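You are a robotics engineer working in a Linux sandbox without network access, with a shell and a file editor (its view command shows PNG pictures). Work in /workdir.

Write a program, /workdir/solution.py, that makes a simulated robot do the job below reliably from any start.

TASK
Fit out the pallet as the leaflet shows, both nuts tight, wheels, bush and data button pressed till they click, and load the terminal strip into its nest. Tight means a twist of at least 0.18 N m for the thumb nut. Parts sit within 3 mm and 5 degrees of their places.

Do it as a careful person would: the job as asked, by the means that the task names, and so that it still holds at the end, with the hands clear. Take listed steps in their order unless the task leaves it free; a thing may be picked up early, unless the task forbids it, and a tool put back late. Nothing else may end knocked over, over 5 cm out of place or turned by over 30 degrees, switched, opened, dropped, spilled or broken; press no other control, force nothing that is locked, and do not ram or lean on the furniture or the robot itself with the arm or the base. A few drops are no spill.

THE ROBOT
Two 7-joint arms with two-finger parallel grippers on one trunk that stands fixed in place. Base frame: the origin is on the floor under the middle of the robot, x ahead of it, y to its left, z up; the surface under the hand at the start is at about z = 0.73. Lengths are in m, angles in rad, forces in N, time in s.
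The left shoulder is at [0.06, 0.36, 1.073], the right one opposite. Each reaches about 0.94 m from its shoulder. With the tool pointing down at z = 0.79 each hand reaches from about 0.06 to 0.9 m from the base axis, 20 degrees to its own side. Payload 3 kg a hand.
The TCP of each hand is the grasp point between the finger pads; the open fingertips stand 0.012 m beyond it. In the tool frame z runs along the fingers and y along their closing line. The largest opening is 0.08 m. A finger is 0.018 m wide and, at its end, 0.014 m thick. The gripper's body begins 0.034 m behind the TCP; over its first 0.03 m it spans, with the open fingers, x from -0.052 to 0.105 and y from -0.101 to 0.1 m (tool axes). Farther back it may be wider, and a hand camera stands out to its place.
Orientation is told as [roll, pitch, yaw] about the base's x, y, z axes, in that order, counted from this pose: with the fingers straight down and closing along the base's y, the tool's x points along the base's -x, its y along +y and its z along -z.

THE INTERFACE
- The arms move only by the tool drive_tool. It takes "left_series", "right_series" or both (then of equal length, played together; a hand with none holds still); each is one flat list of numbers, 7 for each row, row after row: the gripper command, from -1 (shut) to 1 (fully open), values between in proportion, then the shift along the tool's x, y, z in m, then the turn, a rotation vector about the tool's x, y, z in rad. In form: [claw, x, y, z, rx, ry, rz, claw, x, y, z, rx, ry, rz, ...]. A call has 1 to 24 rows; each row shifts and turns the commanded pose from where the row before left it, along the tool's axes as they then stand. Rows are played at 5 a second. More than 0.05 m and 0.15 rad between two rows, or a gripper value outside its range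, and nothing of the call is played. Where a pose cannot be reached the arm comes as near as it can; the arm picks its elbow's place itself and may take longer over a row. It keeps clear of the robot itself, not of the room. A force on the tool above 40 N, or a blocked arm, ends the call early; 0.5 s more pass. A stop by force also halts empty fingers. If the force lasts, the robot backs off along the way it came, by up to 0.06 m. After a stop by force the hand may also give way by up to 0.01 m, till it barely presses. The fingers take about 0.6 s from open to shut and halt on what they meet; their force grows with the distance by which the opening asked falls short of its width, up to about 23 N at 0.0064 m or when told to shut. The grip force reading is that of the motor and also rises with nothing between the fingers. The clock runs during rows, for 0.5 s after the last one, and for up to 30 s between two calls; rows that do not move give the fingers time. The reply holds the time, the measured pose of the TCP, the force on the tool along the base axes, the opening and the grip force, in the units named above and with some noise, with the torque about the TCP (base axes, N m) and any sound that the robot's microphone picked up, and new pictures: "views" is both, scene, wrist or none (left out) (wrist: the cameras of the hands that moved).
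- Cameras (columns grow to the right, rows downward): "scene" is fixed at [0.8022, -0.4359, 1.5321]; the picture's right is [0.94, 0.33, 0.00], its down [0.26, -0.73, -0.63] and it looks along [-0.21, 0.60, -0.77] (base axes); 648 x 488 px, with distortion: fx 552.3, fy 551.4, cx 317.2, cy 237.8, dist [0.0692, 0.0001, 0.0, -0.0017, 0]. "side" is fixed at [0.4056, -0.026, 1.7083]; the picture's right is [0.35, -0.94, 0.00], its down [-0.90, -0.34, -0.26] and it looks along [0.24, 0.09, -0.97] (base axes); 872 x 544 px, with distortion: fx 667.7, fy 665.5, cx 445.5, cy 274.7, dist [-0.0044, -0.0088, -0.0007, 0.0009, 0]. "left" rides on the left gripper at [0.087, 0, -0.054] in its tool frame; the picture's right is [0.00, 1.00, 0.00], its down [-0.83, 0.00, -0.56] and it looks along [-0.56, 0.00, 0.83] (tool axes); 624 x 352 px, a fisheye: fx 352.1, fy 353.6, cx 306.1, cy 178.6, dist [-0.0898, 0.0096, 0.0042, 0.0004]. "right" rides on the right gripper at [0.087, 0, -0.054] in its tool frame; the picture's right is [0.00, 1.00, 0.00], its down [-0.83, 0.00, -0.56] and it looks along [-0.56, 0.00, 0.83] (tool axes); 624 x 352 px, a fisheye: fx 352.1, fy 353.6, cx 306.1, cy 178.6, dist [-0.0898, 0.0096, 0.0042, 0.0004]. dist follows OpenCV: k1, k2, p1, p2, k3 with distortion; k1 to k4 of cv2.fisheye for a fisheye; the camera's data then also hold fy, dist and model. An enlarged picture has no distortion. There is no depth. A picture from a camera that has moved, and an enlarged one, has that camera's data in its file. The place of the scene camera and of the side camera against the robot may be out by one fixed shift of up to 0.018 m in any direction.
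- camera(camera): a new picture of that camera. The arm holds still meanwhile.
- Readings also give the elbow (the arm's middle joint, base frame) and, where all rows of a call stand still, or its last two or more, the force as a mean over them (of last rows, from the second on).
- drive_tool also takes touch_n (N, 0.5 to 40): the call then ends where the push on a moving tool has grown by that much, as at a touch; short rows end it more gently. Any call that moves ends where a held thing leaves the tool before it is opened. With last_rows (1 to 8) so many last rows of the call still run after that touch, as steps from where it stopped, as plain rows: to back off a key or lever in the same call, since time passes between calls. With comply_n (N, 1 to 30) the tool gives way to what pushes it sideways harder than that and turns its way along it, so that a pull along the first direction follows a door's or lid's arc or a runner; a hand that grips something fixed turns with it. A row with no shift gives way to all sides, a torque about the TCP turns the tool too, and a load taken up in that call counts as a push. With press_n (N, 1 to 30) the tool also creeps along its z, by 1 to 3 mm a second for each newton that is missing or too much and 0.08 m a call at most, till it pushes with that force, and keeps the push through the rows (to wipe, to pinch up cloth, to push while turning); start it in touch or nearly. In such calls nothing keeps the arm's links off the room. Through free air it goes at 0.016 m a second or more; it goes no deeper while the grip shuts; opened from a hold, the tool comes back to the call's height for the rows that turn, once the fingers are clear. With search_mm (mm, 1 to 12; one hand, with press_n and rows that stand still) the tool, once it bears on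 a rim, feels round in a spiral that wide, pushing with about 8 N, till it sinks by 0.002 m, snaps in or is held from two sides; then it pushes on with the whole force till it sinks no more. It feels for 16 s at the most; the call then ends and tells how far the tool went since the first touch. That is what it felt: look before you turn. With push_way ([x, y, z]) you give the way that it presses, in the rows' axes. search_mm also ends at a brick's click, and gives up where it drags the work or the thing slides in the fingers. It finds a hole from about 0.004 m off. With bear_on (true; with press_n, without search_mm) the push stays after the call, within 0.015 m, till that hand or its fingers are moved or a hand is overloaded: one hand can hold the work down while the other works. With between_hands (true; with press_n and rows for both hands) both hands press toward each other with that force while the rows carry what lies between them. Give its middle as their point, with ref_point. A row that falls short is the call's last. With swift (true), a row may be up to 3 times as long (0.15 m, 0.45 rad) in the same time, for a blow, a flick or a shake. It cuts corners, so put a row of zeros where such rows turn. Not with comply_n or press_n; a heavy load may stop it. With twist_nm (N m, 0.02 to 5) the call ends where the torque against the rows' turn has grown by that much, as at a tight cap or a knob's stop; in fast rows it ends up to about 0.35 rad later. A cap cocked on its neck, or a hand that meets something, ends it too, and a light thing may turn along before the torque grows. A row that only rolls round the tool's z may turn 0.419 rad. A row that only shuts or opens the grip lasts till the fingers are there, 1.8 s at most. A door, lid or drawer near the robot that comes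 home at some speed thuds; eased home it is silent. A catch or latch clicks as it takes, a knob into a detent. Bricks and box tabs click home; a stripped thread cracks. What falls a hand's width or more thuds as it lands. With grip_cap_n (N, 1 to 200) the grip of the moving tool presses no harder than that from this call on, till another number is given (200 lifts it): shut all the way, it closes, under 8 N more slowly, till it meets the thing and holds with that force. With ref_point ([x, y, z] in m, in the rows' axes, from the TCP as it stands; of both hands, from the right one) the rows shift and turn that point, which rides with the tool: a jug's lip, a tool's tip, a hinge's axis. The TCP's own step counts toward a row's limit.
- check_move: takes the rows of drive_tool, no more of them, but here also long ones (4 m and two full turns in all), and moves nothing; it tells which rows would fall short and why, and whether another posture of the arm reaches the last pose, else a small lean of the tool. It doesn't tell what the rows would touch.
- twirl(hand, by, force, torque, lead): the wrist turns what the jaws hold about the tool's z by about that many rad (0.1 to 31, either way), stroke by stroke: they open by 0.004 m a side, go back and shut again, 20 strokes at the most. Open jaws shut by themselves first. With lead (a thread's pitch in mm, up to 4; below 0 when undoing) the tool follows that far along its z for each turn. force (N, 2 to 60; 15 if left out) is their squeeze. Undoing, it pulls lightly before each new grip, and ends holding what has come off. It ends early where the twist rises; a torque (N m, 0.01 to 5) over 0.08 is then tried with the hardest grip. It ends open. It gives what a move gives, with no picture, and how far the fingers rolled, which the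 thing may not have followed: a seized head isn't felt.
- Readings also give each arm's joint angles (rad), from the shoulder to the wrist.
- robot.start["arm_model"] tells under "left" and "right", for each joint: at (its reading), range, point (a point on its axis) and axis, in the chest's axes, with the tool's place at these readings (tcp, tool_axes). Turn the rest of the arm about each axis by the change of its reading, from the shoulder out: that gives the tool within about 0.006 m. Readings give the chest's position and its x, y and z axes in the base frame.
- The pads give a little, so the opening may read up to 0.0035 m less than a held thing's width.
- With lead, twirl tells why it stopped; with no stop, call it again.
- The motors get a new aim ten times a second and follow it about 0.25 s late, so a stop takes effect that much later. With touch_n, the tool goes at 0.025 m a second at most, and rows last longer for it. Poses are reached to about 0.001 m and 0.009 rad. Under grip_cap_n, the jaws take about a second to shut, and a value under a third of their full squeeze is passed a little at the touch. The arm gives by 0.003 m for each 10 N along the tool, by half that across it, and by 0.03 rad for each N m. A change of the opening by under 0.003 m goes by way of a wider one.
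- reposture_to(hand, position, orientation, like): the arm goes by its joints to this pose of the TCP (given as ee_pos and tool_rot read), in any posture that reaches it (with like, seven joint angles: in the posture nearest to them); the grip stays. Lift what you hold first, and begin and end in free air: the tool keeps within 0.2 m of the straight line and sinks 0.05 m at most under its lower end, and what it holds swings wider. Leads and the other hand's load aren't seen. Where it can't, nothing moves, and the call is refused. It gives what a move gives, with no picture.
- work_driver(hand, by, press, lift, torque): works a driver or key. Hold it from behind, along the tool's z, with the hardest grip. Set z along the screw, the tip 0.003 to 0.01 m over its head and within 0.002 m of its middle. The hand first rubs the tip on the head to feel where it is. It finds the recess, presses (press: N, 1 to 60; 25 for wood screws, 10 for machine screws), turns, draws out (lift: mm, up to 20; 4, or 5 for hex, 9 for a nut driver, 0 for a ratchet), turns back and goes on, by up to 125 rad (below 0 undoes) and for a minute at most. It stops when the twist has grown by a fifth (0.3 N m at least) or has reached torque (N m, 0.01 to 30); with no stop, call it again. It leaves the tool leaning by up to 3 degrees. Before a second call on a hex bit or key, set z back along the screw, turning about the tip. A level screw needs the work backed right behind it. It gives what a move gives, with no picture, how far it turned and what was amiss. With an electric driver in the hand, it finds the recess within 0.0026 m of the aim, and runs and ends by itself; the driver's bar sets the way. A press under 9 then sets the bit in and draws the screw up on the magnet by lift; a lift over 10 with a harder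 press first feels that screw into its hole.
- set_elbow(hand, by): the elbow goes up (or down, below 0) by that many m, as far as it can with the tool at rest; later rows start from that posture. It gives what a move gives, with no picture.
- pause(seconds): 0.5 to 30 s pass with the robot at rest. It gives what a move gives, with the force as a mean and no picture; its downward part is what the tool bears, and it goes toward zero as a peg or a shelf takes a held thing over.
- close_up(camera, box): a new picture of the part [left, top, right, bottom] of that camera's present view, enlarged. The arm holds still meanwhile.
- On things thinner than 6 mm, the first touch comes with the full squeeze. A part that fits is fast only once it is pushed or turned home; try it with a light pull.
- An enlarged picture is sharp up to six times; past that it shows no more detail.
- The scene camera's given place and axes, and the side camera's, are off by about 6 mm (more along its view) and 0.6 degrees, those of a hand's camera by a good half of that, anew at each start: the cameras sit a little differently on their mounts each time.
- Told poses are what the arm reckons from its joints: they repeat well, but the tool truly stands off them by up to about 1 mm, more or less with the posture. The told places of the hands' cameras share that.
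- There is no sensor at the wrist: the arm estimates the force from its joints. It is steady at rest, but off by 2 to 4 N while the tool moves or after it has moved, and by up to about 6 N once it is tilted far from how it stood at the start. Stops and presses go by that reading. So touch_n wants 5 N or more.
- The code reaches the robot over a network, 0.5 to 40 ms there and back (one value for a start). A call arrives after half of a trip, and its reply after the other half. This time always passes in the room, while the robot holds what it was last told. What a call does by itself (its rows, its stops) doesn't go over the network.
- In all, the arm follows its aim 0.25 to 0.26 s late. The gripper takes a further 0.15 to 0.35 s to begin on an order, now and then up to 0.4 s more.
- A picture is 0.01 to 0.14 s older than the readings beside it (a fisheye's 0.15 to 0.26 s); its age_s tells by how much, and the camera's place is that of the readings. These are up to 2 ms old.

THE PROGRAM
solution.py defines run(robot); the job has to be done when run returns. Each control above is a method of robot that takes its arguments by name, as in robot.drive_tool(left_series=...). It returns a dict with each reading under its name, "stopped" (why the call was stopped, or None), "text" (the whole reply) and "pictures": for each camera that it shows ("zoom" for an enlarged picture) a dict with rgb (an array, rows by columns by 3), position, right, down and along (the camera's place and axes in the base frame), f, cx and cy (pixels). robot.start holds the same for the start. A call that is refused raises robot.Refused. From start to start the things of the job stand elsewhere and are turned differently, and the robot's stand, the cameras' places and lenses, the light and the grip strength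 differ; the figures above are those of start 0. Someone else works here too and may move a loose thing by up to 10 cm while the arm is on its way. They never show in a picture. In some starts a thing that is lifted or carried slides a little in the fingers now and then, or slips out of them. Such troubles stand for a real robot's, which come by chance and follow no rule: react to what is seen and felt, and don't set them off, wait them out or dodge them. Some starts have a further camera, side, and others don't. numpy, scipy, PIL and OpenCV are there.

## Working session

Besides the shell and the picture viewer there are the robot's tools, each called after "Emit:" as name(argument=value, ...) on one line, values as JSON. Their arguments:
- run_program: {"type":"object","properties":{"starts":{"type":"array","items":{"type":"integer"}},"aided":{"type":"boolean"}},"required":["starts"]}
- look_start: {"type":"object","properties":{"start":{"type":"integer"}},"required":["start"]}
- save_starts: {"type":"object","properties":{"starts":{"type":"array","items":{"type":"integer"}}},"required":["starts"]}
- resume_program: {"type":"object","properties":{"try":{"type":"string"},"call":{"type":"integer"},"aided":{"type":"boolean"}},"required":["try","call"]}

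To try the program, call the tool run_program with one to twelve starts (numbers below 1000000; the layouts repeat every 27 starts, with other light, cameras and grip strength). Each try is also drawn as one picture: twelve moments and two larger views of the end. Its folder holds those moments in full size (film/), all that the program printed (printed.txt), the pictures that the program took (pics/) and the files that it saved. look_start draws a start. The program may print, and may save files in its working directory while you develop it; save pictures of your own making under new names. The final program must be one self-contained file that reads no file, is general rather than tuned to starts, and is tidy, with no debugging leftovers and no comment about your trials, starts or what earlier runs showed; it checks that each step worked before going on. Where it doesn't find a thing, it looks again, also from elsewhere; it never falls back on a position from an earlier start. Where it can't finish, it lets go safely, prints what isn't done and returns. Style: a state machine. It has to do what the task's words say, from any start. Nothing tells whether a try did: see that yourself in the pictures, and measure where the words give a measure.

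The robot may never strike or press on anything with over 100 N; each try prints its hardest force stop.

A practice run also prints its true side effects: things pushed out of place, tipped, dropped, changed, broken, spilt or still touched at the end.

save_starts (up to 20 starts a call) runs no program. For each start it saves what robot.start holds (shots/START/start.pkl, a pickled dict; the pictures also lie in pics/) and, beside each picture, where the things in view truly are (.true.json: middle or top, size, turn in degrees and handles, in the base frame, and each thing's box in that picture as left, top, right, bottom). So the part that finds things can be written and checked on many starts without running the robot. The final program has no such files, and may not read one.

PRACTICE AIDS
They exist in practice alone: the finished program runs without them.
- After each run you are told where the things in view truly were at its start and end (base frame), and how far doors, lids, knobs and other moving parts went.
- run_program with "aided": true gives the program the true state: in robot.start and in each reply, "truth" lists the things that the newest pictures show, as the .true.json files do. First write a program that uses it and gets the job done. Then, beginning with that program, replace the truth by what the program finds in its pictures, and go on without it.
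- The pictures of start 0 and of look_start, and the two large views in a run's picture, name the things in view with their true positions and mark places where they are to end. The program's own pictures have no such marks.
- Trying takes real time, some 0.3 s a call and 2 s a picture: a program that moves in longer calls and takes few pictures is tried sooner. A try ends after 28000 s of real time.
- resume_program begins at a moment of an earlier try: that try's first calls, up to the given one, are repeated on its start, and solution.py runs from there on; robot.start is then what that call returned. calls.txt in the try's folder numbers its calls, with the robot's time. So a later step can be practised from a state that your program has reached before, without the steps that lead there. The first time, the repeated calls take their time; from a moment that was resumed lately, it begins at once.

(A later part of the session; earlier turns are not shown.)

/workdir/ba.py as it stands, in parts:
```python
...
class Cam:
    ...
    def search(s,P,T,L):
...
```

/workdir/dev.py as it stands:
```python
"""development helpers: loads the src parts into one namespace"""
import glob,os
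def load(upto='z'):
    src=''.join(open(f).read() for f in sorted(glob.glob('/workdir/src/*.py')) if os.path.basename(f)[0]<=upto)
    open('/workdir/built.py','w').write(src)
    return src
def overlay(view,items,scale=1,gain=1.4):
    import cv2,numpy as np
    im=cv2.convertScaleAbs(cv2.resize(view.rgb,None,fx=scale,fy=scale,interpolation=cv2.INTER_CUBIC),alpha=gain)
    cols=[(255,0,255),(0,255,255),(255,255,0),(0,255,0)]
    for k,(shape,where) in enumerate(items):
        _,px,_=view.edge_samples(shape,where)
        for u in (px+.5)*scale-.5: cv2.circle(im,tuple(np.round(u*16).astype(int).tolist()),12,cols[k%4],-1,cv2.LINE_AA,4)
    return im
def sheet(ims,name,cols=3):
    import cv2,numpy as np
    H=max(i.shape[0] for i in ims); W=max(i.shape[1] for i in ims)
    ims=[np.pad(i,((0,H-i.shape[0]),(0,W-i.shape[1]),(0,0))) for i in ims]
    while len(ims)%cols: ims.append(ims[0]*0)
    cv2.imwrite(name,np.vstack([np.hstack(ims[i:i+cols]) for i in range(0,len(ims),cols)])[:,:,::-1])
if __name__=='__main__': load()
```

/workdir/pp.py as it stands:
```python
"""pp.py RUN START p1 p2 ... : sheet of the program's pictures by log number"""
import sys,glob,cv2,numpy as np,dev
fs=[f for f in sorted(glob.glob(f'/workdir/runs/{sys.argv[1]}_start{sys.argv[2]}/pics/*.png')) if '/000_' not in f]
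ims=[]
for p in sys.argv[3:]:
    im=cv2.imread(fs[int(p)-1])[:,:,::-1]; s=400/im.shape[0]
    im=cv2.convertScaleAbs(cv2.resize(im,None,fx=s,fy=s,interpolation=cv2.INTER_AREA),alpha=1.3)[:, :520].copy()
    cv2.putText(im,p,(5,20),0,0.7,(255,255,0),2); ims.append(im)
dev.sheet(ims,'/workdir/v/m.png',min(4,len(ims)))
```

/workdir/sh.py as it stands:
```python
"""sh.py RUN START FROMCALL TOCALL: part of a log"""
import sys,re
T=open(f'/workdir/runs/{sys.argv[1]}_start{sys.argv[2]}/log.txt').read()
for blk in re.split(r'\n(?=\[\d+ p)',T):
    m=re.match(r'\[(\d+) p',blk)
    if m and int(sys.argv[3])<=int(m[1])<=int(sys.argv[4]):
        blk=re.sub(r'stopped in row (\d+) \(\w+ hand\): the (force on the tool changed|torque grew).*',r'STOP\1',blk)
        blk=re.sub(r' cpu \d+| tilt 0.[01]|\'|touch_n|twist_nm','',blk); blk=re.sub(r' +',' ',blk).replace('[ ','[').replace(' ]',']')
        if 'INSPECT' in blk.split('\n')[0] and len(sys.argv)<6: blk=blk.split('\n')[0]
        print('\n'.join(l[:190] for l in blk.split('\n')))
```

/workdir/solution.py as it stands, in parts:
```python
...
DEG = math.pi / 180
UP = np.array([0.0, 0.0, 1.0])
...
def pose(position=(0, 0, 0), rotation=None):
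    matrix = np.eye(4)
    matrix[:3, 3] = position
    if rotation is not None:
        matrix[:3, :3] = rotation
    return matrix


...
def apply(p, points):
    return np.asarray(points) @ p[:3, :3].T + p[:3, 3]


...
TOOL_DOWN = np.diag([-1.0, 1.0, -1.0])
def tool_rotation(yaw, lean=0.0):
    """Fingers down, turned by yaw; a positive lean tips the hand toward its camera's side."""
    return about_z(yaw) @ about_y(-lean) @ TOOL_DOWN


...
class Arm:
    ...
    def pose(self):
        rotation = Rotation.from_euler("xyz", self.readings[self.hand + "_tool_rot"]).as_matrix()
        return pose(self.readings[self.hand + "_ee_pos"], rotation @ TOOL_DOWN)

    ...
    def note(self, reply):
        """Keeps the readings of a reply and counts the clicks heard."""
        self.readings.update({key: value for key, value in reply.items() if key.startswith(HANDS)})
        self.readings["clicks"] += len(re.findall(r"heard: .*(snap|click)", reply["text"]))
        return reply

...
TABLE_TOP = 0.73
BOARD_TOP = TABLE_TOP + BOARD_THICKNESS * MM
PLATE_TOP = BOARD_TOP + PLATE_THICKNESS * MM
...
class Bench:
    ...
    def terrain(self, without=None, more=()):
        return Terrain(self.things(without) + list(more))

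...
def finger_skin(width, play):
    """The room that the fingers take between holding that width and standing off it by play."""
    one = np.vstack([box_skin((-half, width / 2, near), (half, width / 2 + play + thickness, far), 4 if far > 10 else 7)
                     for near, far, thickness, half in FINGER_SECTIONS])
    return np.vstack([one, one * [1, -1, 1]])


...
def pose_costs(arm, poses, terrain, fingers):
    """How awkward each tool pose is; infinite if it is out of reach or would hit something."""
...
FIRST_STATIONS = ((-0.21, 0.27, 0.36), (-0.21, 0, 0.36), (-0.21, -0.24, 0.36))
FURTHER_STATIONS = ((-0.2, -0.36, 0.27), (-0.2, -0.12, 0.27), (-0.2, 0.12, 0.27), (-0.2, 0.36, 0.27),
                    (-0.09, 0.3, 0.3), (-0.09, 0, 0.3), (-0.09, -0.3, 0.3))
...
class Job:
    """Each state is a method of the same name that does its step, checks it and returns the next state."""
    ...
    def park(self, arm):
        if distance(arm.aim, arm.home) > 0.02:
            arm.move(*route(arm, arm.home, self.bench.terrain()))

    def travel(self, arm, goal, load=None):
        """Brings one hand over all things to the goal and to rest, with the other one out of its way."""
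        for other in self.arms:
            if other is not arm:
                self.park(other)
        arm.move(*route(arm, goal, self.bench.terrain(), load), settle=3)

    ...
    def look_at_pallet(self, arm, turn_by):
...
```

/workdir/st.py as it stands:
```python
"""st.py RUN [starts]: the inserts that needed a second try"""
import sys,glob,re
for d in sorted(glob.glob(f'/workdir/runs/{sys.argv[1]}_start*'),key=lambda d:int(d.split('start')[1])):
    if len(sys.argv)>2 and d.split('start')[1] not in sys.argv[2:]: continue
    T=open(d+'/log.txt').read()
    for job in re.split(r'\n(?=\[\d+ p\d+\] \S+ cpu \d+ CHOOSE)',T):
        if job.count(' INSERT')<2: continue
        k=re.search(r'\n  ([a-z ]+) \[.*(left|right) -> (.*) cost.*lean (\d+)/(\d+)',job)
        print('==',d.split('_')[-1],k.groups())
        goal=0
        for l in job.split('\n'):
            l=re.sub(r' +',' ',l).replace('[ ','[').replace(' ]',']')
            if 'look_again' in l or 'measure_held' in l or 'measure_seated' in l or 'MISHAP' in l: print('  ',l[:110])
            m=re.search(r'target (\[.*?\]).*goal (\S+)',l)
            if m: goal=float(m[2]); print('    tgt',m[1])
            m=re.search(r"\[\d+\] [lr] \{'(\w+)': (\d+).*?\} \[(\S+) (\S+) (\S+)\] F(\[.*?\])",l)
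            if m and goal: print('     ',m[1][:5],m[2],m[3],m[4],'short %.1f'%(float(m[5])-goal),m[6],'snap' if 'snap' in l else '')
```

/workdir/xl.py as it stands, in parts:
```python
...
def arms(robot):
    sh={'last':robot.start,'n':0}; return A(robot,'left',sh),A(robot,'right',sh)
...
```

```bash
cd /workdir && python st.py 024 7 8 9 12 | cut -c1-120
```

```text
== start7 ('wheel', 'left', '(54, 69)', '0', '0')
    p66 look_again: 0.99 [-0.9 -0.6 -0.2] [-0. 0. 0.]
    p67 measure_held: [-0.2 0.3 -0.1] [-0.1 1.4 0.] op 24.8 gf 33.6
    tgt [794. 129.1 766.1]
      touch 6 793.9 128.6 short 10.6 [-1.5 0.7 3.1] 
      touch 12 794.3 128.8 short 9.2 [0.4 1.8 1.7] 
    p69 measure_held: [0.5 -0. -0.4] [0. 7.1 -0.] op 24.5 gf 34.2
    tgt [793.8 129. 765.9]
      touch 6 793.1 128.9 short 11.0 [-1.3 -0.6 1.3] 
      press 10 792.6 128.6 short 0.2 [0.9 0.8 4.2] snap
    p71 measure_seated: wheel 0.95 [-0.1 0. -0.3] [0.2 -0.8 0.]
== start7 ('bush', 'right', '(-49.1, -26)', '20', '20')
    p102 look_again: 0.93 [0.8 0.1 -0.5] [0.6 -1.5 -0.]
    p103 measure_held: [-0.1 0.3 -0.3] [-0.3 1.8 0.1] op 17.0 gf 34.0
    tgt [690.2 33.7 764.]
      touch 6 687.5 34.1 short 8.1 [0. 1.4 -0.4] 
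      touch 12 688.4 33.8 short 7.2 [0.1 1.3 0.2] 
    p105 measure_held: [-0.1 0. -0.6] [0.1 -0.6 -0.] op 17.0 gf 33.8
    tgt [690.3 33.6 763.9]
      touch 6 688.2 34.4 short 7.6 [0.1 2.2 -0.3] 
      press 10 687.9 32.3 short 6.5 [0.3 2. 0.9] 
      touch 12 688.4 32.6 short 5.2 [1.1 1.9 0.2] 
      touch 20 691.9 31.8 short 1.3 [6.9 1.2 14.1] 
      touch 28 692.9 31.8 short -1.1 [4.2 -4.1 28.5] 
    p107 measure_held: None op 16.7 gf 34.5
    MISHAP the bush has shifted in the fingers
    p108 measure_held: None op 16.7 gf 33.3
      touch 6 590.3 2.8 short -13.8 [0.1 1.8 0.3] 
    p109 look_again: 0.82 [11.5 -6.1 -5.8] [20.7 87.6 0.]
== start8 ('wheel', 'left', '(54, 69)', '10', '10')
    p61 look_again: 0.99 [0.2 -1.8 -0.3] [0. 0. 0.]
    p62 measure_held: [-0.5 -0.4 -0.2] [-0.1 0.9 0.] op 24.8 gf 42.0
    tgt [813.8 78.2 765.7]
      touch 6 812.3 78.6 short 11.3 [-1.5 -0.4 2.2] 
      touch 12 812.3 78.7 short 10.9 [0. -0.9 1.3] 
    p64 measure_held: [0. 0. -0.1] [-0.1 1.7 0.] op 24.8 gf 41.8
    tgt [813.8 78.2 766.]
      touch 6 811.4 79.4 short 0.2 [1.8 -1.3 -0.7] snap
    p66 measure_seated: wheel 0.93 [-0.3 0.1 0.1] [-0. -0.9 -0.]
== start8 ('wheel', 'right', '(54, -69)', '10', '10')
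    p71 look_again: 0.99 [0.5 -1.3 -0.5] [-0. 0. 0.]
    p72 measure_held: [-0.1 0.3 0.1] [0.1 0.8 -0.] op 24.5 gf 41.8
    tgt [815.1 -58.9 765.8]
      touch 6 814.4 -59.5 short 10.8 [-1.2 1.2 -0.9] 
      touch 12 814.6 -59.3 short 9.7 [-0.3 0.7 0.2] 
    p74 measure_held: [0.3 -0.1 -0.] [0.3 2.9 -0.1] op 24.5 gf 42.3
    tgt [814.9 -58.9 765.7]
      touch 6 813.8 -59.7 short 10.0 [-1.7 2.6 -0.4] 
      press 10 813.5 -59.5 short -0.2 [1. 4.9 0.2] snap
    p76 measure_seated: wheel 0.92 [-0.2 -0.2 -0.2] [0.3 -1. -0.]
== start9 ('wheel', 'left', '(54, -69)', '20', '20')
    p85 look_again: 1.00 [-0.9 0.6 -0.] [-0. 0. 0.]
    p86 measure_held: [0.2 -0. -0.2] [-0.1 0.4 0.] op 24.4 gf 39.3
    tgt [821.7 40. 765.9]
      touch 6 819.8 40. short 11.4 [0.6 0.9 -0.8] 
      touch 12 819.6 39.9 short 11.0 [0.8 -0.2 -0.9] 
    p88 measure_held: [0.3 0.1 -0.1] [0. 0.7 -0.] op 24.4 gf 38.6
    tgt [821.7 40. 765.7]
      touch 6 819.5 39.8 short 11.5 [0.9 -0.6 -2.2] 
      press 10 818.5 40.1 short 0.5 [1.1 0.4 0.6] snap
    p90 measure_seated: wheel 0.92 [-0.3 -0.1 -0.1] [-0.2 -0.6 -0.]
== start9 ('bush', 'right', '(-49.1, -26)', '20', '20')
    p95 look_again: 0.96 [0.5 -1.3 -0.8] [-0.5 -1.5 -0.]
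    p96 measure_held: [-0.3 0.1 -0.1] [0.1 3.6 -0.] op 16.8 gf 38.7
    tgt [718.2 85.3 763.5]
      touch 6 716. 86.1 short 8.2 [1.5 0.3 -1.] 
      touch 12 716.3 86.2 short 8.0 [2.3 -1.5 0.5] 
    p98 measure_held: [-0.4 0.3 -0.3] [0. 0.9 -0.] op 16.8 gf 39.4
    tgt [718.6 85.3 763.6]
      touch 6 717. 86.3 short 7.2 [5. 1.8 -1.1] 
      press 10 717.8 86.1 short -0.2 [1.7 -0.3 1.] 
      touch 12 717.9 86.2 short -0.2 [-2.4 -3.4 10.5] 
      touch 20 718.2 86.4 short -0.2 [-7. -8.8 22.1] 
      touch 28 718.1 85.8 short -0.3 [-3.4 -5. 3.5] 
    MISHAP the right arm was stopped in row 4 (right hand): the force on the tool passed its limit at 45 N (the r
    p100 measure_held: [0.3 -0.3 0.] [0. 1.1 -0.] op 16.8 gf 39.1
      touch 6 640.9 -58.1 short -9.2 [0.3 -0.1 0.] 
    p101 look_again: 0.89 [0.8 -0.2 -0.6] [0. 0. 0.]
== start12 ('data button', 'right', '(49, 0)', '20', '20')
    p72 look_again: 0.74 [1.4 -1.5 0.1] [-0. 0. 0.]
    p73 measure_held: [0.1 -0.1 -0.3] [0. 0.2 -0.] op 22.5 gf 40.2
    tgt [788.2 12. 762.8]
      touch 6 786.5 11.9 short 9.7 [-3.3 -0.5 1.3] 
      touch 12 787. 11.8 short 9.8 [-3.6 -1.6 2.] 
    p75 measure_held: [0.6 -0. -0.4] [0. 0.1 -0.] op 22.5 gf 40.0
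    tgt [789.1 11.8 762.9]
      touch 6 788. 11.6 short 9.9 [-1.1 -0.8 1.7] 
      press 10 786.5 9.5 short 0.9 [0.3 -0.4 3.8] snap
    p77 measure_seated: data button 0.86 [0.3 -2.1 0.] [0.1 -0.1 -0.]
== start12 ('flag', 'right', '(-50, 24)', '0', '0')
    p83 look_again: 0.79 [0. 0.4 -0.1] [0. -0. -0.1]
    p84 measure_held: [0.7 0. -0.] [0.1 -1.5 -0.3] op 3.0 gf 39.5
    tgt [689.6 34.8 765.1]
      touch 6 690.6 35.6 short 10.5 [-1.4 -0.6 3.] 
      touch 12 691.1 35.6 short 10.5 [-1. -0.7 3.] 
    p86 measure_held: [-0.2 0. -0.1] [-0.1 -0.1 -0.2] op 3.0 gf 40.2
    tgt [689.4 34.7 765.1]
      touch 6 689.6 34.7 short 9.9 [-1.6 -4.2 1.9] 
      press 10 690. 33.8 short 0.6 [-0.3 -2.5 2.4] 
    p88 measure_seated: flag 0.65 [0.2 -0.4 -0.6] [0.8 0.8 0.1]
```

```bash
cd /workdir && python sh.py 024 9 330 345 | cut -c1-250; grep -n "search_mm" runs/024_start9/log.txt | cut -c1-400; python pp.py 024 3 76 77 78 81; cp v/m.png v/m1.png; python pp.py 024 9 95 96 98 100; python -c "
import cv2,numpy as np
cv2.imwrite('v/m.png',np.vstack([cv2.imread('v/m1.png'),cv2.imread('v/m.png')]))"
```

```text
[331 p95] 567s CARRY
 p96 measure_held: [-0.3 0.1 -0.1] [0.1 3.6 -0.] op 16.8 gf 38.7
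 p97 measure_pallet: [767.7 110.6 756.8] yaw -0.7 0.73
 target [718.2 85.3 763.5] yaw -106.5 tool z goal 773.8
[334 p97] 570s INSERT
 [336] r {: 6} [716. 86.1 782.] F[1.5 0.3 -1.] Tz 0.07 op 16.8 STOP4
 [337] r {: 12} [716.3 86.2 781.8] F[2.3 -1.5 0.5] Tz 0.15 op 16.8 STOP4
[338 p97] 575s CARRY
 p98 measure_held: [-0.4 0.3 -0.3] [0. 0.9 -0.] op 16.8 gf 39.4
 p99 measure_pallet: [768. 110.6 756.9] yaw -0.8 0.72
 target [718.6 85.3 763.6] yaw -106.6 tool z goal 773.4
[341 p99] 577s INSERT
 [343] r {: 6} [717. 86.3 780.6] F[5. 1.8 -1.1] Tz -0.01 op 16.8 STOP5
 [344] r {press_n: 10, search_mm: 3, push_way: [0.41543540495679837, -0.0009021143010126408, 0.9096222350504467]} [717.8 86.1 773.2] F[1.7 -0.3 1.] Tz 0.04 op 16.8 the right tool went since 
 [345] r {: 12} [717.9 86.2 773.2] F[-2.4 -3.4 10.5] Tz 0.06 op 16.8 
 [346] r {: 20} [718.2 86.4 773.2] F[-7. -8.8 22.1] Tz 0.02 op 16.8 
 [347] r {: 28} [718.1 85.8 773.1] F[-3.4 -5. 3.5] Tz -0.02 op 16.8 stopped in row 4 (right hand): the force on the tool passed its limit at 45 N (the readings are from after the
 MISHAP the right arm was stopped in row 4 (right hand): the force on the tool passed its limit at 45 N (the readings are from after the stop); the commanded pose is now the measured one
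283:    [307] l {'press_n': 10, 'search_mm': 3, 'push_way': [0.35992765623869005, 0.0015463588087666585, 0.932978933872016]} [818.5  40.1 776.8] F[1.1 0.4 0.6] Tz -0.22 op 24.4 the left tool went since the first touch: [-0.0013, 0.0002, -0.0108] | heard: snap | stopped in row 2 (left hand): it sank and bears again, or is held from two sides; the commanded pose is now th
321:    [344] r {'press_n': 10, 'search_mm': 3, 'push_way': [0.41543540495679837, -0.0009021143010126408, 0.9096222350504467]} [717.8  86.1 773.2] F[ 1.7 -0.3  1. ] Tz 0.04 op 16.8 the right tool went since the first touch: [0.0004, 0.0, -0.0006] | stopped in row 2 (right hand): it sank and bears again, or is held from two sides; the commanded pose is now t
```

View /workdir/v/m.png

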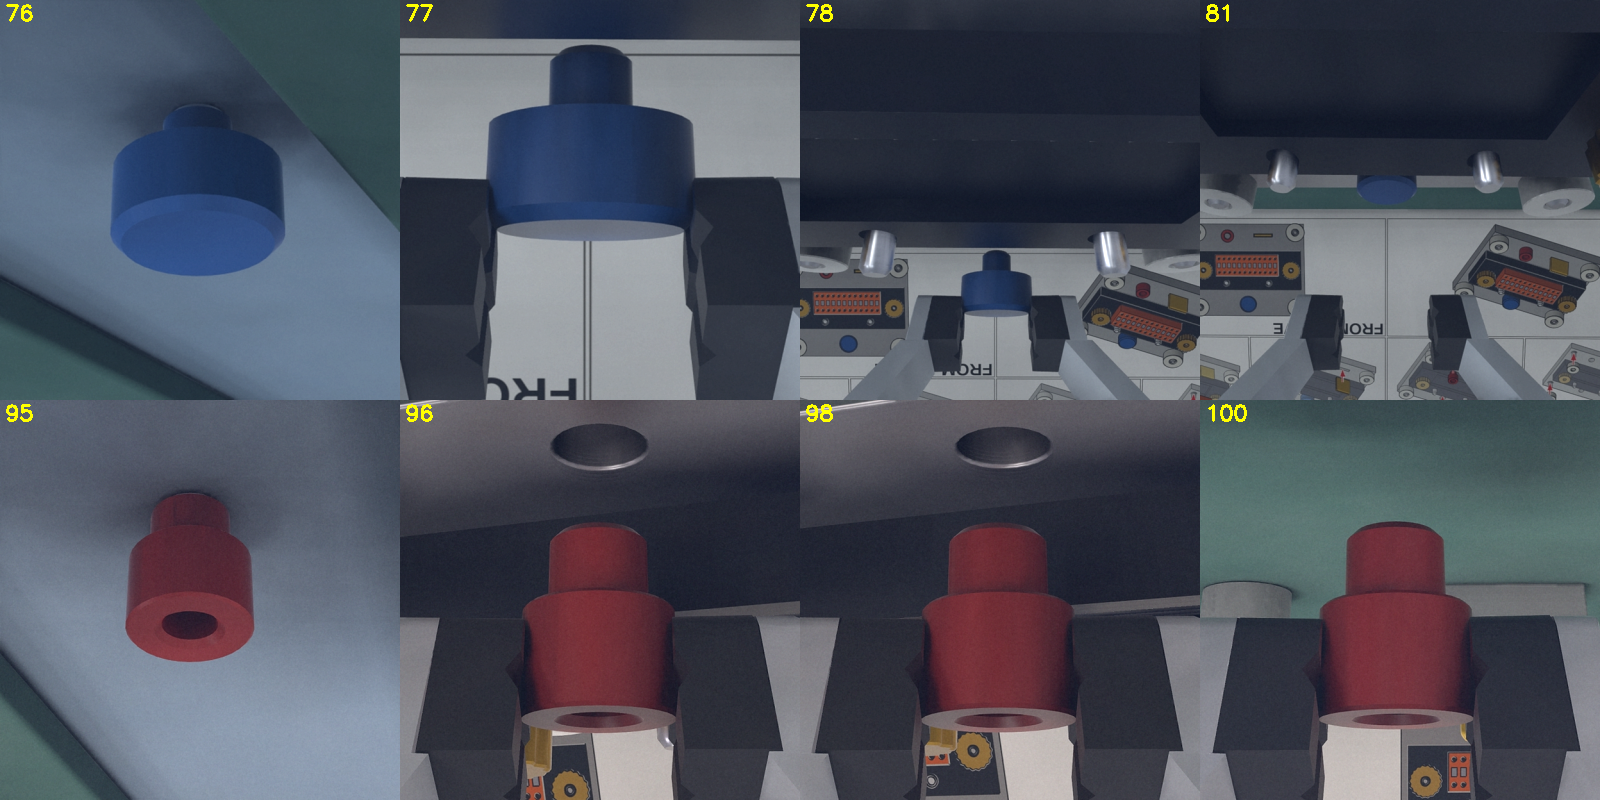

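```bash
cd /workdir && cat > ck.py <<'E'
"""ck.py RUN KIND: all inserts of a kind"""
import sys,glob,re
for d in sorted(glob.glob(f'/workdir/runs/{sys.argv[1]}_start*'),key=lambda d:int(d.split('start')[1])):
    T=open(d+'/log.txt').read()
    for job in re.split(r'\n(?=\[\d+ p\d+\] \S+ cpu \d+ CHOOSE)',T):
        k=re.search(r'\n  ([a-z ]+) \[.*(left|right) -> (.*) cost.*lean (\d+)/(\d+)',job)
        if not k or sys.argv[2] not in k[1] or ' INSERT' not in job: continue
        out=[d.split('_')[-1],k[2][0],k[4]+'/'+k[5]]
        goal=0
        for l in job.split('\n'):
            l=re.sub(r' +',' ',l).replace('[ ','[').replace(' ]',']')
            m=re.search(r'measure_held: (.*) op',l)
            if m: out.append('H'+m[1])
            m=re.search(r'measure_pallet: .* (\S+)$',l)
            if m: out.append('P'+m[1])
            m=re.search(r'target (\[.*?\]).*yaw (\S+).*goal (\S+)',l)
            if m: goal=float(m[3])
            m=re.search(r"\[\d+\] [lr] \{'(\w+)': (\d+).*?\} \[(\S+) (\S+) (\S+)\] F(\[.*?\])",l)
            if m and goal: out.append('%s%s:%.1f%s'%(m[1][0],m[2],float(m[5])-goal,'!' if 'snap' in l else ''))
            m=re.search(r'measure_seated: [a-z ]+ (.*)',l)
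            if m: out.append('S'+m[1])
        print(' '.join(out))
E
python ck.py 024 bush; python ck.py 024 button; python ck.py 024 strip
```

```text
start1 l 0/0 H[-0.9 -0.8 0.4] [0.1 0.9 0.] P0.81 t6:-0.4! P0.79 S0.93 [0.2 -0. -0.1] [-0.6 -1.7 -0.]
start2 l 20/20 H[-0.8 0.6 0.] [0. 4.6 -0.] P0.71 t6:-0.1! P0.76 S0.63 [-0.4 0.2 0.2] [-0. -1.3 0.]
start3 r 20/20 H[-0.4 -0.9 0.] [0. 0.6 -0.] P0.68 t6:0.0! P0.78 S0.56 [-0.2 0.4 -0.] [-0.1 -1.1 0.]
start4 r 20/20 H[-0.3 1.2 -0.1] [0.1 0.9 -0.] P0.55 t6:-0.3! P0.71 S0.62 [-0.1 0.3 0.1] [-0.2 -1.5 0.]
start5 r 1/0 H[-1. -0.7 0.5] [-0.2 1. -0.] P0.77 t6:-0.4! P0.79 S0.89 [0.3 -0.1 -0.2] [0.3 -1.9 -0.]
start6 r 21/20 H[-1. -0.8 -0.3] [0.7 0.9 -0.2] P0.66 t6:0.0! P0.76 S0.76 [0.8 -0.1 -0.4] [-0.3 -2.4 0.]
start7 r 20/20 H[-0.1 0.3 -0.3] [-0.3 1.8 0.1] P0.69 t6:8.1 t12:7.2 H[-0.1 0. -0.6] [0.1 -0.6 -0.] P0.70 t6:7.6 p10:6.5 t12:5.2 t20:1.3 t28:-1.1 HNone HNone t6:-13.8
start8 l 10/10 H[-1.3 -0.4 0.] [-0.4 2.4 0.1] P0.70 t6:-0.1! P0.78 S0.74 [0. 0.1 -0.] [-0.3 -1.3 -0.]
start9 r 20/20 H[-0.3 0.1 -0.1] [0.1 3.6 -0.] P0.73 t6:8.2 t12:8.0 H[-0.4 0.3 -0.3] [0. 0.9 -0.] P0.72 t6:7.2 p10:-0.2 t12:-0.2 t20:-0.2 t28:-0.3 H[0.3 -0.3 0.] [0. 1.1 -0.] t6:-9.2
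start9 r 20/20 H[-0.6 -0.1 -0.4] [-0.1 0.2 0.] P0.72 t6:-0.3! P0.79 S0.70 [-0.1 0.2 -0.] [-0.2 -1.3 0.]
start12 r 0/0 H[-1.2 0.1 0.3] [0. 0.8 0.] P0.76 t6:-0.1! P0.81 S0.86 [0.1 -0. -0.1] [0.2 -1.6 -0.]
start1 l 10/10 H[0.5 -0.8 -0.2] [-0.3 0. 0.1] P0.82 t6:8.5 t12:0.7! P0.71 S0.82 [0.5 -0.1 -0.3] [0. -0.2 0.]
start2 l 0/0 H[0.3 0.2 0.] [-1. 0.2 -0.] P0.78 t6:0.2! P0.76 S0.80 [0.5 -0.1 -0.] [-0. -1.4 0.]
start3 r 30/30 H[-0.1 -0.7 -0.2] [-0.1 -0.1 0.1] P0.52 t6:9.0 t12:9.0 H[0.5 -0.5 -0.1] [-0.1 0.1 0.1] P0.40 t6:8.6 p10:-0.2! P0.68 S0.92 [0.4 -2. 0.] [0.1 -0.3 -0.]
start4 r 20/20 H[0.1 1.3 -0.1] [0.1 0.2 -0.] P0.89 t6:0.0! P0.70 S0.84 [1.1 1.7 -0.6] [-0.2 -0.2 -0.]
start5 l 30/30 H[0.6 0.3 -0.4] [-0.2 -0.1 0.1] P0.46 t6:9.3 t12:9.2 H[0.5 0.1 -0.5] [0. -0. -0.] P0.47 t6:9.6 p10:0.4! P0.77 S0.88 [0.3 0.8 -0.] [0.3 -0.1 0.]
start6 l 10/10 H[0.2 0.2 -0.5] [0.1 0.1 -0.] P0.74 t6:0.4! P0.72 S0.89 [0.4 -0.1 -0.2] [-0.1 -0.3 0.]
start7 l 10/10 H[-0.1 0.2 -0.4] [0.2 0.3 -0.] P0.90 t6:0.3! P0.76 S0.90 [0.5 0. -0.2] [-0. 0.1 -0.]
start8 l 20/20 H[0.2 -0.3 -0.1] [-0.3 0.3 0.1] P0.82 t6:0.2! P0.74 S0.84 [0.4 -1.2 -0.1] [0.2 -0.3 -0.]
start9 l 10/10 H[-0.1 0.1 -0.6] [-1.9 -0. 0.3] P0.90 t6:0.0! P0.77 S0.90 [0.5 -0. -0.1] [0.1 -0.1 0.]
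start12 r 20/20 H[0.1 -0.1 -0.3] [0. 0.2 -0.] P0.52 t6:9.7 t12:9.8 H[0.6 -0. -0.4] [0. 0.1 -0.] P0.77 t6:9.9 p10:0.9! P0.75 S0.86 [0.3 -2.1 0.] [0.1 -0.1 -0.]
start1 l 0/0 H[-0.5 -0.3 0.1] [-0.1 0.1 -0.3] P0.88 t6:6.3 t12:5.6 H[-0. 0.1 -0.] [-0. 0. 0.1] P0.90 t6:0.4 P0.87 S0.96 [-0.2 0.3 0.9] [0.3 0. 0.4]
start2 r 30/30 H[-0.5 0.6 0.3] [0. -0.1 -0.] P0.78 t6:2.7 t12:2.3 H[-0.3 0.1 0.1] [-0.2 -0.6 -0.4] P0.83 t6:2.7 t12:2.6 H[-0. 0.2 -0.] [-0. -0.5 -0.4] P0.78 t6:2.5 t12:2.5 H[0.2 0.1 -0.1] [0. -0. 0.1] t6:-28.3
start2 l 0/0 H[-0.4 0.3 0.1] [-0. -0.1 0.1] P0.87 t6:0.9 P0.84 S0.90 [1.1 -0.4 1.] [0.3 0.1 -0.5]
start3 r 10/10 H[-1. -0.1 0.8] [0.1 0.9 0.2] P0.86 t6:7.7 t12:1.7 P0.79 S0.91 [0.1 -1.7 0.9] [-0.3 -0. -0.9]
start4 r 30/30 H[-0.6 0.6 0.5] [0.5 0.2 0.5] P0.76 t6:0.5 P0.90 S0.86 [0.2 -0.1 0.8] [-0.2 -0.1 0.7]
start5 l 0/0 H[-0.5 0.5 -0.] [-0.1 0.1 0.5] P0.89 t6:5.2 t12:0.8 P0.85 S0.94 [0.1 -0.2 1.] [0.4 -0.1 -0.3]
start6 l 0/0 H[0.1 0. 0.1] [-0.1 -0. -0.] P0.89 t6:0.4 P0.84 S0.89 [-0.3 0.3 1.1] [0.3 0. 0.]
start8 r 13/0 H[-0.1 0.2 -0.9] [0.4 -0.4 -0.4] P0.93 t6:0.3 P0.87 S0.99 [0.8 0.7 0.9] [-0.2 -0.1 -0.]
start9 l 10/10 H[-0.3 0.4 -0.3] [0.2 -0.2 0.2] P0.94 t6:0.4 P0.88 S0.99 [0.4 0.8 0.9] [0.2 0.1 -0.1]
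start12 r 0/0 H[-0.2 -0. -0.] [-0.1 -0.1 0.1] P0.88 t6:0.7 P0.81 S0.87 [0.3 -0.1 1.1] [-0.3 0. 0.5]
```

```bash
cd /workdir && grep -h "search_mm" runs/024_start*/log.txt | sed 's/.*op [0-9.]* //' | cut -c1-230; python pp.py 024 7 102 103 105 107 109 121 122 135; python sh.py 024 7 325 356 | cut -c1-200
```

```text
the left tool went since the first touch: [-0.0032, -0.0001, -0.0002] | stopped in row 2 (left hand): it sank and bears again, or is held from two sides; the commanded pose is now th
the right tool went since the first touch: [-0.0018, -0.002, -0.0087] | heard: snap | stopped in row 2 (right hand): it sank and bears again, or is held from two sides; the commanded pose is now t
the right tool went since the first touch: [0.0003, -0.0007, -0.0087] | stopped in row 2 (right hand): it sank and bears again, or is held from two sides; the commanded pose is now t
the left tool went since the first touch: [-0.0025, 0.0006, -0.0001] | stopped in row 2 (left hand): it sank and bears again, or is held from two sides; the commanded pose is now th
the left tool went since the first touch: [0.0015, -0.0002, -0.0002] | stopped in row 2 (left hand): it sank and bears again, or is held from two sides; the commanded pose is now th
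the right tool went since the first touch: [-0.0033, -0.0038, -0.0087] | heard: snap | stopped in row 2 (right hand): it sank and bears again, or is held from two sides; the commanded pose is now t
the left tool went since the first touch: [-0.0032, 0.0005, -0.0088] | heard: snap | stopped in row 2 (left hand): it sank and bears again, or is held from two sides; the commanded pose is now th
the left tool went since the first touch: [-0.0003, 0.0005, -0.0089] | stopped in row 2 (left hand): it sank and bears again, or is held from two sides; the commanded pose is now th
the left tool went since the first touch: [-0.0006, 0.0002, -0.0104] | heard: snap | stopped in row 2 (left hand): it sank and bears again, or is held from two sides; the commanded pose is now th
the right tool went since the first touch: [-0.0005, -0.0018, -0.0006] | stopped in row 2 (right hand): it sank and bears again, or is held from two sides; the commanded pose is now t
the right tool went since the first touch: [-0.0001, -0.0003, -0.0008] | heard: snap | stopped in row 2 (right hand): it sank and bears again, or is held from two sides; the commanded pose is now t
the left tool went since the first touch: [-0.0013, 0.0002, -0.0108] | heard: snap | stopped in row 2 (left hand): it sank and bears again, or is held from two sides; the commanded pose is now th
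the right tool went since the first touch: [0.0004, 0.0, -0.0006] | stopped in row 2 (right hand): it sank and bears again, or is held from two sides; the commanded pose is now t
[326 p102] 549s CARRY
 p103 measure_held: [-0.1 0.3 -0.3] [-0.3 1.8 0.1] op 17.0 gf 34.0
 p104 measure_pallet: [739.3 59.7 757.3] yaw -0.1 0.69
 target [690.2 33.7 764.] yaw -104.7 tool z goal 774.4
[329 p104] 552s INSERT
 [331] r {: 6} [687.5 34.1 782.5] F[0. 1.4 -0.4] Tz 0.0 op 17.0 STOP4
 [332] r {: 12} [688.4 33.8 781.6] F[0.1 1.3 0.2] Tz 0.07 op 17.0 STOP5
[333 p104] 557s CARRY
 p105 measure_held: [-0.1 0. -0.6] [0.1 -0.6 -0.] op 17.0 gf 33.8
 p106 measure_pallet: [739.4 59.6 757.2] yaw -0.1 0.70
 target [690.3 33.6 763.9] yaw -104.7 tool z goal 773.8
[336 p106] 559s INSERT
 [338] r {: 6} [688.2 34.4 781.4] F[0.1 2.2 -0.3] Tz -0.02 op 17.0 STOP5
 [339] r {press_n: 10, search_mm: 3, push_way: [0.36241981922723493, 0.004375071423425116, 0.9320046852786396]} [687.9 32.3 780.3] F[0.3 2. 0.9] Tz 0.15 op 17.0 the right tool went since the
 [340] r {: 12} [688.4 32.6 779.] F[1.1 1.9 0.2] Tz -0.02 op 17.0 STOP5
 [341] r {: 20} [691.9 31.8 775.1] F[6.9 1.2 14.1] Tz 0.1 op 17.0 
 [342] r {: 28} [692.9 31.8 772.7] F[4.2 -4.1 28.5] Tz -0.03 op 16.7 
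 [343] r {} [692.8 31.6 773.1] F[13. 3.3 4.2] Tz 0.0 op 16.7 
[343 p106] 577s CARRY
 p107 measure_held: None op 16.7 gf 34.5
 MISHAP the bush has shifted in the fingers
[345 p107] 579s RECOVER
[345 p107] 579s CARRY
 p108 measure_held: None op 16.7 gf 33.3
[347 p108] 581s SET_DOWN
 [349] r {: 6} [590.3 2.8 760.] F[0.1 1.8 0.3] Tz 0.07 op 16.7 
 p109 identify: bush 0.82 [603.6 -3.4 748.7] tilt 90.0 yaw 76.7 from [592.1 2.7]
 p109 look_again: 0.82 [11.5 -6.1 -5.8] [20.7 87.6 0.]
[352 p109] 587s CHOOSE
 bush [603.6 -3.4 748.7] tilt 90.0 yaw 76.7 right -> spot [592.6 -165.3 755.2] tilt 10.0 yaw -0.0 cost 23.3 w 18.0 play 5 lean 35/45
[352 p109] 587s APPROACH
 p110 look_again: 0.83 [-1.1 -0.1 0.7] [-0. -0. 0.2]
[354 p110] 591s GRASP
 [356] r {: 9} [613.1 -6.3 764.8] F[-0.3 0. 0.7] Tz 0.07 op 27.9 STOP6
 MISHAP a finger met something beside the bush
[356 p110] 594s RECOVER
```

View /workdir/v/m.png

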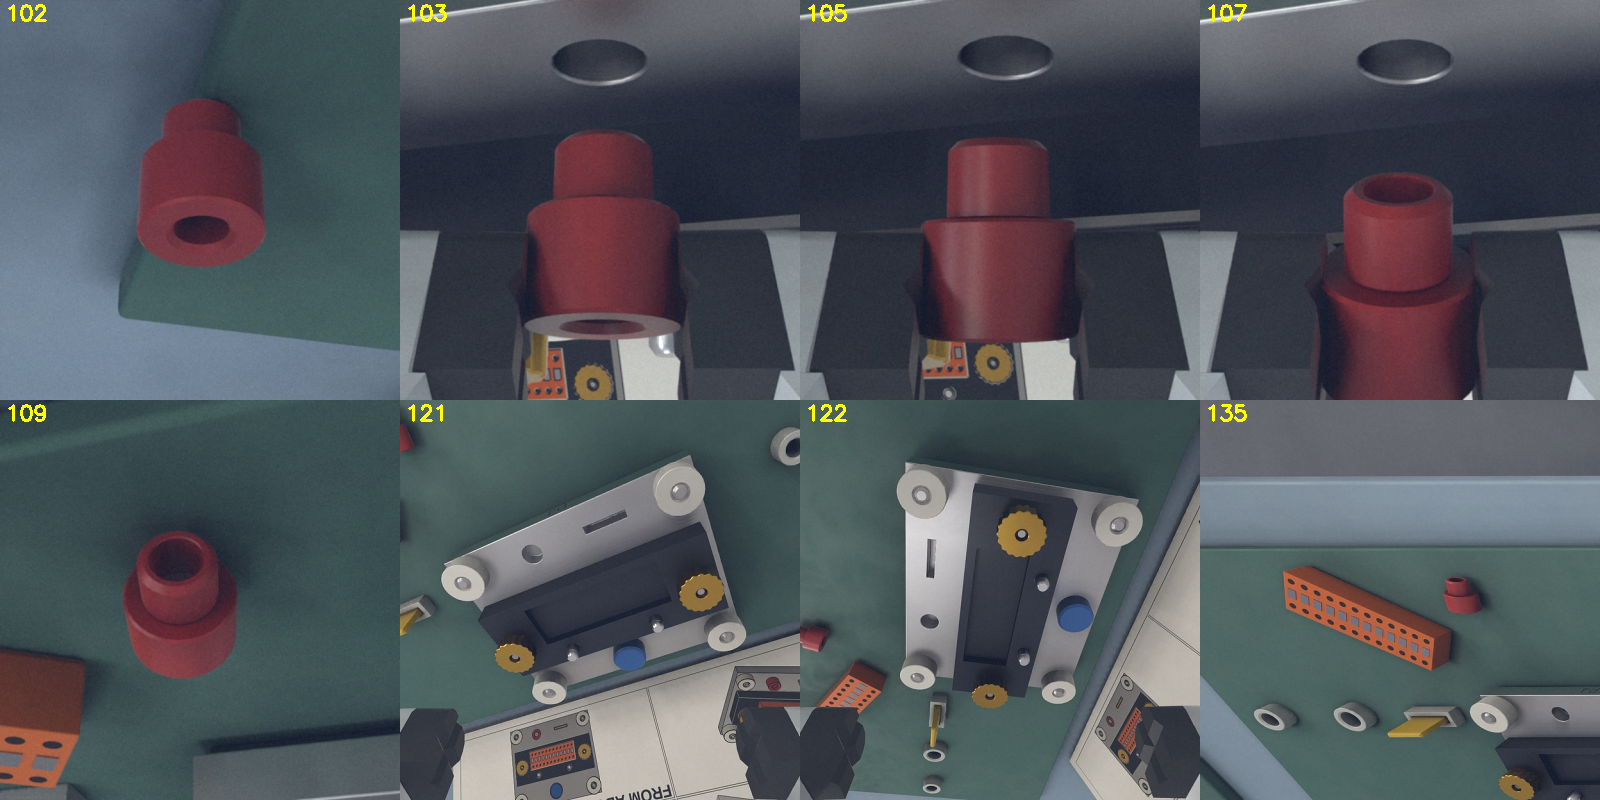

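```bash
cd /workdir && python sh.py 024 7 357 406 | grep -v "identify: [tw]\|^ terminal\|^ flag" | cut -c1-170; ls runs/024_start7/ runs/024_start7/film; tail -5 runs/024_start7/calls.txt | cut -c1-200
```

```text
[358 p110] 597s INSPECT
[361 p111] 604s SURVEY
 p115 identify: bush 0.68 [604.3 -2.3 749.4] tilt 90.0 yaw 78.8 from [604.4 -7.6]
 p117 identify: bush 0.75 [603.2 -3. 749.4] tilt 90.0 yaw 77.4 from [604.1 -5.]
 p119 identify: bush 0.65 [602.7 -4.5 749.5] tilt 90.0 yaw 76.4 from [602. -3.1]
 bush [603.2 -3. 749.4] tilt 90.0 yaw 77.4 0.75
 board [697.1 58.8 739.8] yaw 0.1 pallet [739.8 60.5 757.] yaw 0.3 leaflet [846.8 52. 730.1] yaw 0.2
[373 p119] 618s CHOOSE
 bush [603.2 -3. 749.4] tilt 90.0 yaw 77.4 right -> spot [612.6 254.7 755.6] tilt 10.0 yaw -90.0 cost 21.9 w 18.0 play 5 lean 35/45
[373 p119] 618s APPROACH
 p120 look_again: 0.80 [-0.3 -0.7 0.2] [0. 0. -0.2]
[375 p120] 622s GRASP
 [377] r {: 9} [613.3 -4.9 765.1] F[-0.3 1. 3.4] Tz 0.15 op 27.9 STOP6
 MISHAP a finger met something beside the bush
[377 p120] 625s RECOVER
[379 p120] 628s INSPECT
[384 p122] 638s SURVEY
 p126 identify: bush 0.71 [604.4 -2.1 749.5] tilt 90.0 yaw 78.9 from [605.4 -7.9]
 p128 identify: bush 0.74 [603. -3. 749.6] tilt 90.0 yaw 77.4 from [603.1 -4.8]
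 p130 identify: bush 0.68 [603.2 -4.4 749.6] tilt 90.0 yaw 76.3 from [602.7 -3.1]
 bush [603. -3. 749.6] tilt 90.0 yaw 77.4 0.74
 board [697.8 58.9 739.8] yaw 0.1 pallet [739.5 60.1 756.8] yaw 0.3 leaflet [847.8 52.1 730.2] yaw 0.3
[396 p130] 653s CHOOSE
 bush [603. -3. 749.6] tilt 90.0 yaw 77.4 right -> spot [613.3 254.7 755.6] tilt 10.0 yaw -90.0 cost 24.0 w 18.0 play 5 lean 35/45
[396 p130] 653s APPROACH
 p131 look_again: 0.82 [-0.4 -0.2 0.1] [0. 0. -0.4]
[398 p131] 658s GRASP
 [400] r {: 9} [613.1 -5.1 764.8] F[-1.3 0.5 1.7] Tz 0.1 op 27.9 STOP6
 MISHAP a finger met something beside the bush
[400 p131] 661s RECOVER
[402 p131] 664s INSPECT
[405 p132] 672s SURVEY
 p136 identify: bush 0.69 [604.4 -1.9 749.6] tilt 90.0 yaw 78.7 from [604.2 -6.6]
 p138 identify: bush 0.74 [603. -3.2 749.7] tilt 90.0 yaw 77.3 from [604. -5.]
 [414] l {} [436. 365. 1030.2] F[0.8 0.2 2.] Tz 0.09 op 80.0 the left forearm leant on something, up to 37 N | stopped in row 10 (left hand): the arm was blocked; the com
 MISHAP the left arm was stopped in row 10 (left hand): the arm was blocked; the commanded pose is now the measured one
runs/024_start7/:
calls.txt
film
film.png
log.txt
pics
printed.txt
solution.py

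runs/024_start7/film:
00_0s.png
01_29s.png
02_68s.png
03_90s.png
04_117s.png
05_171s.png
06_219s.png
07_311s.png
08_387s.png
09_478s.png
10_675s.png
11_752s.png
457 741.4 s close_up
458 746.4 s drive_tool
459 749.0 s drive_tool
460 750.9 s drive_tool
461 751.6 s drive_tool
```

```bash
cd /workdir && python - <<'E'
import glob,json,numpy as np
np.set_printoptions(precision=3,suppress=True)
for run,s,p in (('024',7,110),('024',7,120),('024',2,82)):
    fs=[f for f in sorted(glob.glob(f'runs/{run}_start{s}/pics/*.json')) if '/000_' not in f]
    d=json.load(open(fs[p-1])); print({k:d[k] for k in ('position','right','down','along')})
E
python - <<'E'
import pickle,numpy as np
s=pickle.load(open('/workdir/shots/0/start.pkl','rb'))
print(s['arm_model']); print([k for k in s])
E
```

```text
{'position': [0.5885, 0.0004, 0.8955], 'right': [0.2333, 0.9724, -0.0013], 'down': [0.9723, -0.2333, -0.0133], 'along': [-0.0132, 0.0018, -0.9999]}
{'position': [0.588, 0.0002, 0.8967], 'right': [0.2213, 0.9752, 0.0006], 'down': [0.9751, -0.2213, -0.0143], 'along': [-0.0138, 0.0038, -0.9999]}
{'position': [0.7322, 0.0069, 0.8128], 'right': [-1.0, 0.0048, 0.0027], 'down': [0.0046, 0.4356, 0.9001], 'along': [0.0032, 0.9001, -0.4356]}
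{'left': {'at': [0.10071, -0.36634, 0.13718, 2.52933, 0.05899, 0.97599, 0.19565], 'range': [[-2.86234, 2.86234], [-1.72788, 1.72788], [-2.86234, 2.86234], [0.10472, 3.03687], [-2.86234, 2.86234], [-0.57596, 3.12414], [-3.64774, 2.07694]], 'point': [[0.06, 0.36, 0.0], [0.06, 0.36, 0.0], [-0.0526, 0.3714, 0.295], [0.0221, 0.3525, 0.3243], [0.3785, 0.2769, 0.1775], [0.3785, 0.2769, 0.1775], [0.4649, 0.2598, 0.0705]], 'axis': [[0.0, 0.0, -1.0], [0.1004, 0.9949, 0.0], [0.3564, -0.036, -0.9336], [0.2265, 0.9728, 0.049], [-0.8127, 0.161, 0.56], [0.1944, 0.9809, 0.0001], [-0.0005, 0.0, 1.0]], 'slides': [False, False, False, False, False, False, False], 'tcp': [0.4649, 0.2598, -0.0295], 'tool_axes': [[-1.0, 0.0, -0.0005], [0.0, 1.0, 0.0], [0.0005, 0.0, -1.0]]}, 'right': {'at': [0.17122, -0.1391, 0.09407, 2.19318, 0.01501, 1.08734, 0.25796], 'range': [[-2.86234, 2.86234], [-1.72788, 1.72788], [-2.86234, 2.86234], [0.10472, 3.03687], [-2.86234, 2.86234], [-0.57596, 3.12414], [-3.64774, 2.07694]], 'point': [[0.06, -0.36, 0.0], [0.06, -0.36, 0.0], [0.0168, -0.3675, 0.3129], [0.0957, -0.346, 0.3243], [0.4612, -0.2484, 0.2187], [0.4612, -0.2484, 0.2187], [0.5462, -0.226, 0.1117]], 'axis': [[0.0, 0.0, 1.0], [-0.1703, 0.9854, 0.0], [-0.1366, -0.0236, 0.9903], [-0.2613, 0.9652, -0.013], [0.856, 0.2255, -0.4652], [-0.2545, 0.9671, 0.0003], [-0.0005, 0.0002, -1.0]], 'slides': [False, False, False, False, False, False, False], 'tcp': [0.5462, -0.226, 0.0117], 'tool_axes': [[-1.0, 0.0005, 0.0005], [0.0005, 1.0, 0.0002], [-0.0005, 0.0002, -1.0]]}}
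['stopped', 'text', 'time_s', 'left_ee_pos', 'left_tool_rot', 'left_wrist_force', 'left_ft_torque', 'left_opening', 'left_finger_force', 'left_joint angles', 'left_elbow', 'right_ee_pos', 'right_tool_rot', 'right_wrist_force', 'right_ft_torque', 'right_opening', 'right_finger_force', 'right_joint angles', 'right_elbow', 'chest position', 'chest axes', 'pictures', 'arm_model']
```

```bash
cd /workdir && python - <<'E'
import cv2,numpy as np,glob
ims=[cv2.imread(f) for f in ['runs/024_start7/film/10_675s.png','runs/024_start10/film/'+sorted(__import__('os').listdir('runs/024_start10/film'))[3]]]
print([i.shape for i in ims])
cv2.imwrite('v/m.png',np.hstack(ims))
E
```

```text
[(400, 640, 3), (400, 640, 3)]
```

View /workdir/v/m.png

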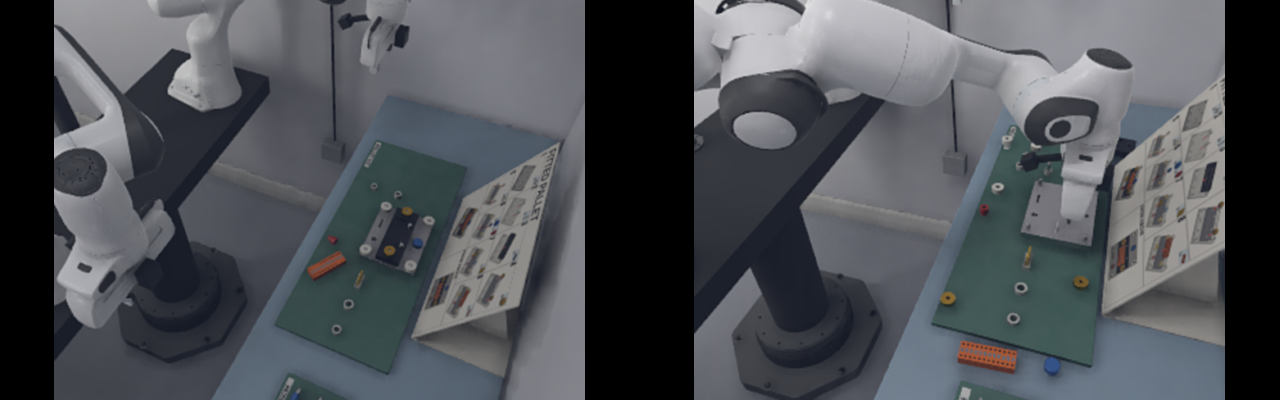

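```bash
cd /workdir && cp solution.py sol_024.py && python - <<'E'
import dev
src=dev.load('z')
src+='''
import pickle
np.set_printoptions(precision=2, suppress=True, linewidth=200)
def run(robot):
    job=Job(robot); b=job.bench
    b.board=pose((0.7,0.06,BOARD_TOP)); b.pallet=pose((0.74,0.06,PLATE_TOP)); b.leaflet=pose((0.837,0.06,TABLE_TOP))
    data=[]; out=open('log.txt','w')
    real=robot.drive_tool
    class R:
        start=robot.start; Refused=robot.Refused
        def drive_tool(s,**k):
            r=real(**k); h='left' if 'left_series' in k else 'right'
            data.append((h,k[h+'_series'],r[h+'_joint angles'],r[h+'_elbow'],r[h+'_ee_pos'],r[h+'_tool_rot'])); return r
    for a in job.arms: a.robot=R()
    def show(t,a): print(t,a.hand,a.pose[:3,3],'elbow',np.array(a.readings[a.hand+'_elbow']),'q',np.array(a.readings[a.hand+'_joint angles']),file=out,flush=True)
    def up(a):
        t=job.readings.get('t'); r=a.note(robot.set_elbow(hand=a.hand,by=0.2)); show('  UP %.1f'%r['time_s'],a); print('   ',[x for x in r['text'].split('\\n') if not x.startswith(('left_','right_','chest','time'))],file=out)
        data.append((a.hand,None,r[a.hand+'_joint angles'],r[a.hand+'_elbow'],r[a.hand+'_ee_pos'],r[a.hand+'_tool_rot']))
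    for cyc in range(3):
        for a in job.arms:
            for tb in (0,-1,1):
                job.look_at_pallet(a,tb); show('pal',a)
                if cyc==2: up(a)
        for st in FIRST_STATIONS+FURTHER_STATIONS[:4]:
            eye=apply(b.board,st); a=job.arms[0 if st[1]>=0 else 1]
            job.travel(a,pose(eye-TOOL_DOWN@a.mount[:3,3],TOOL_DOWN)); show('sur',a)
            if cyc==2: up(a)
        for a in job.arms: job.park(a); show('home',a)
        if cyc>=1:
            for a in job.arms: up(a)
    for a in job.arms:
        for yaw,lean in ((0,0),(90,0),(90,30),(90,-30),(-90,0),(-90,30),(-90,-30),(0,35),(0,-35)):
            g=pose((0.66,0.08,0.88),tool_rotation(a.side*yaw*DEG,lean*DEG))
            if not np.isfinite(pose_costs(a,g[None],b.terrain(),finger_skin(20,5))[0]): print('skip',yaw,lean,file=out); continue
            job.travel(a,g); show(f'y{yaw} l{lean}',a); up(a)
    pickle.dump((robot.start['arm_model'],data),open('data.pkl','wb'))
'''
open('solution.py','w').write(src)
E
```

```text
(no output)
```

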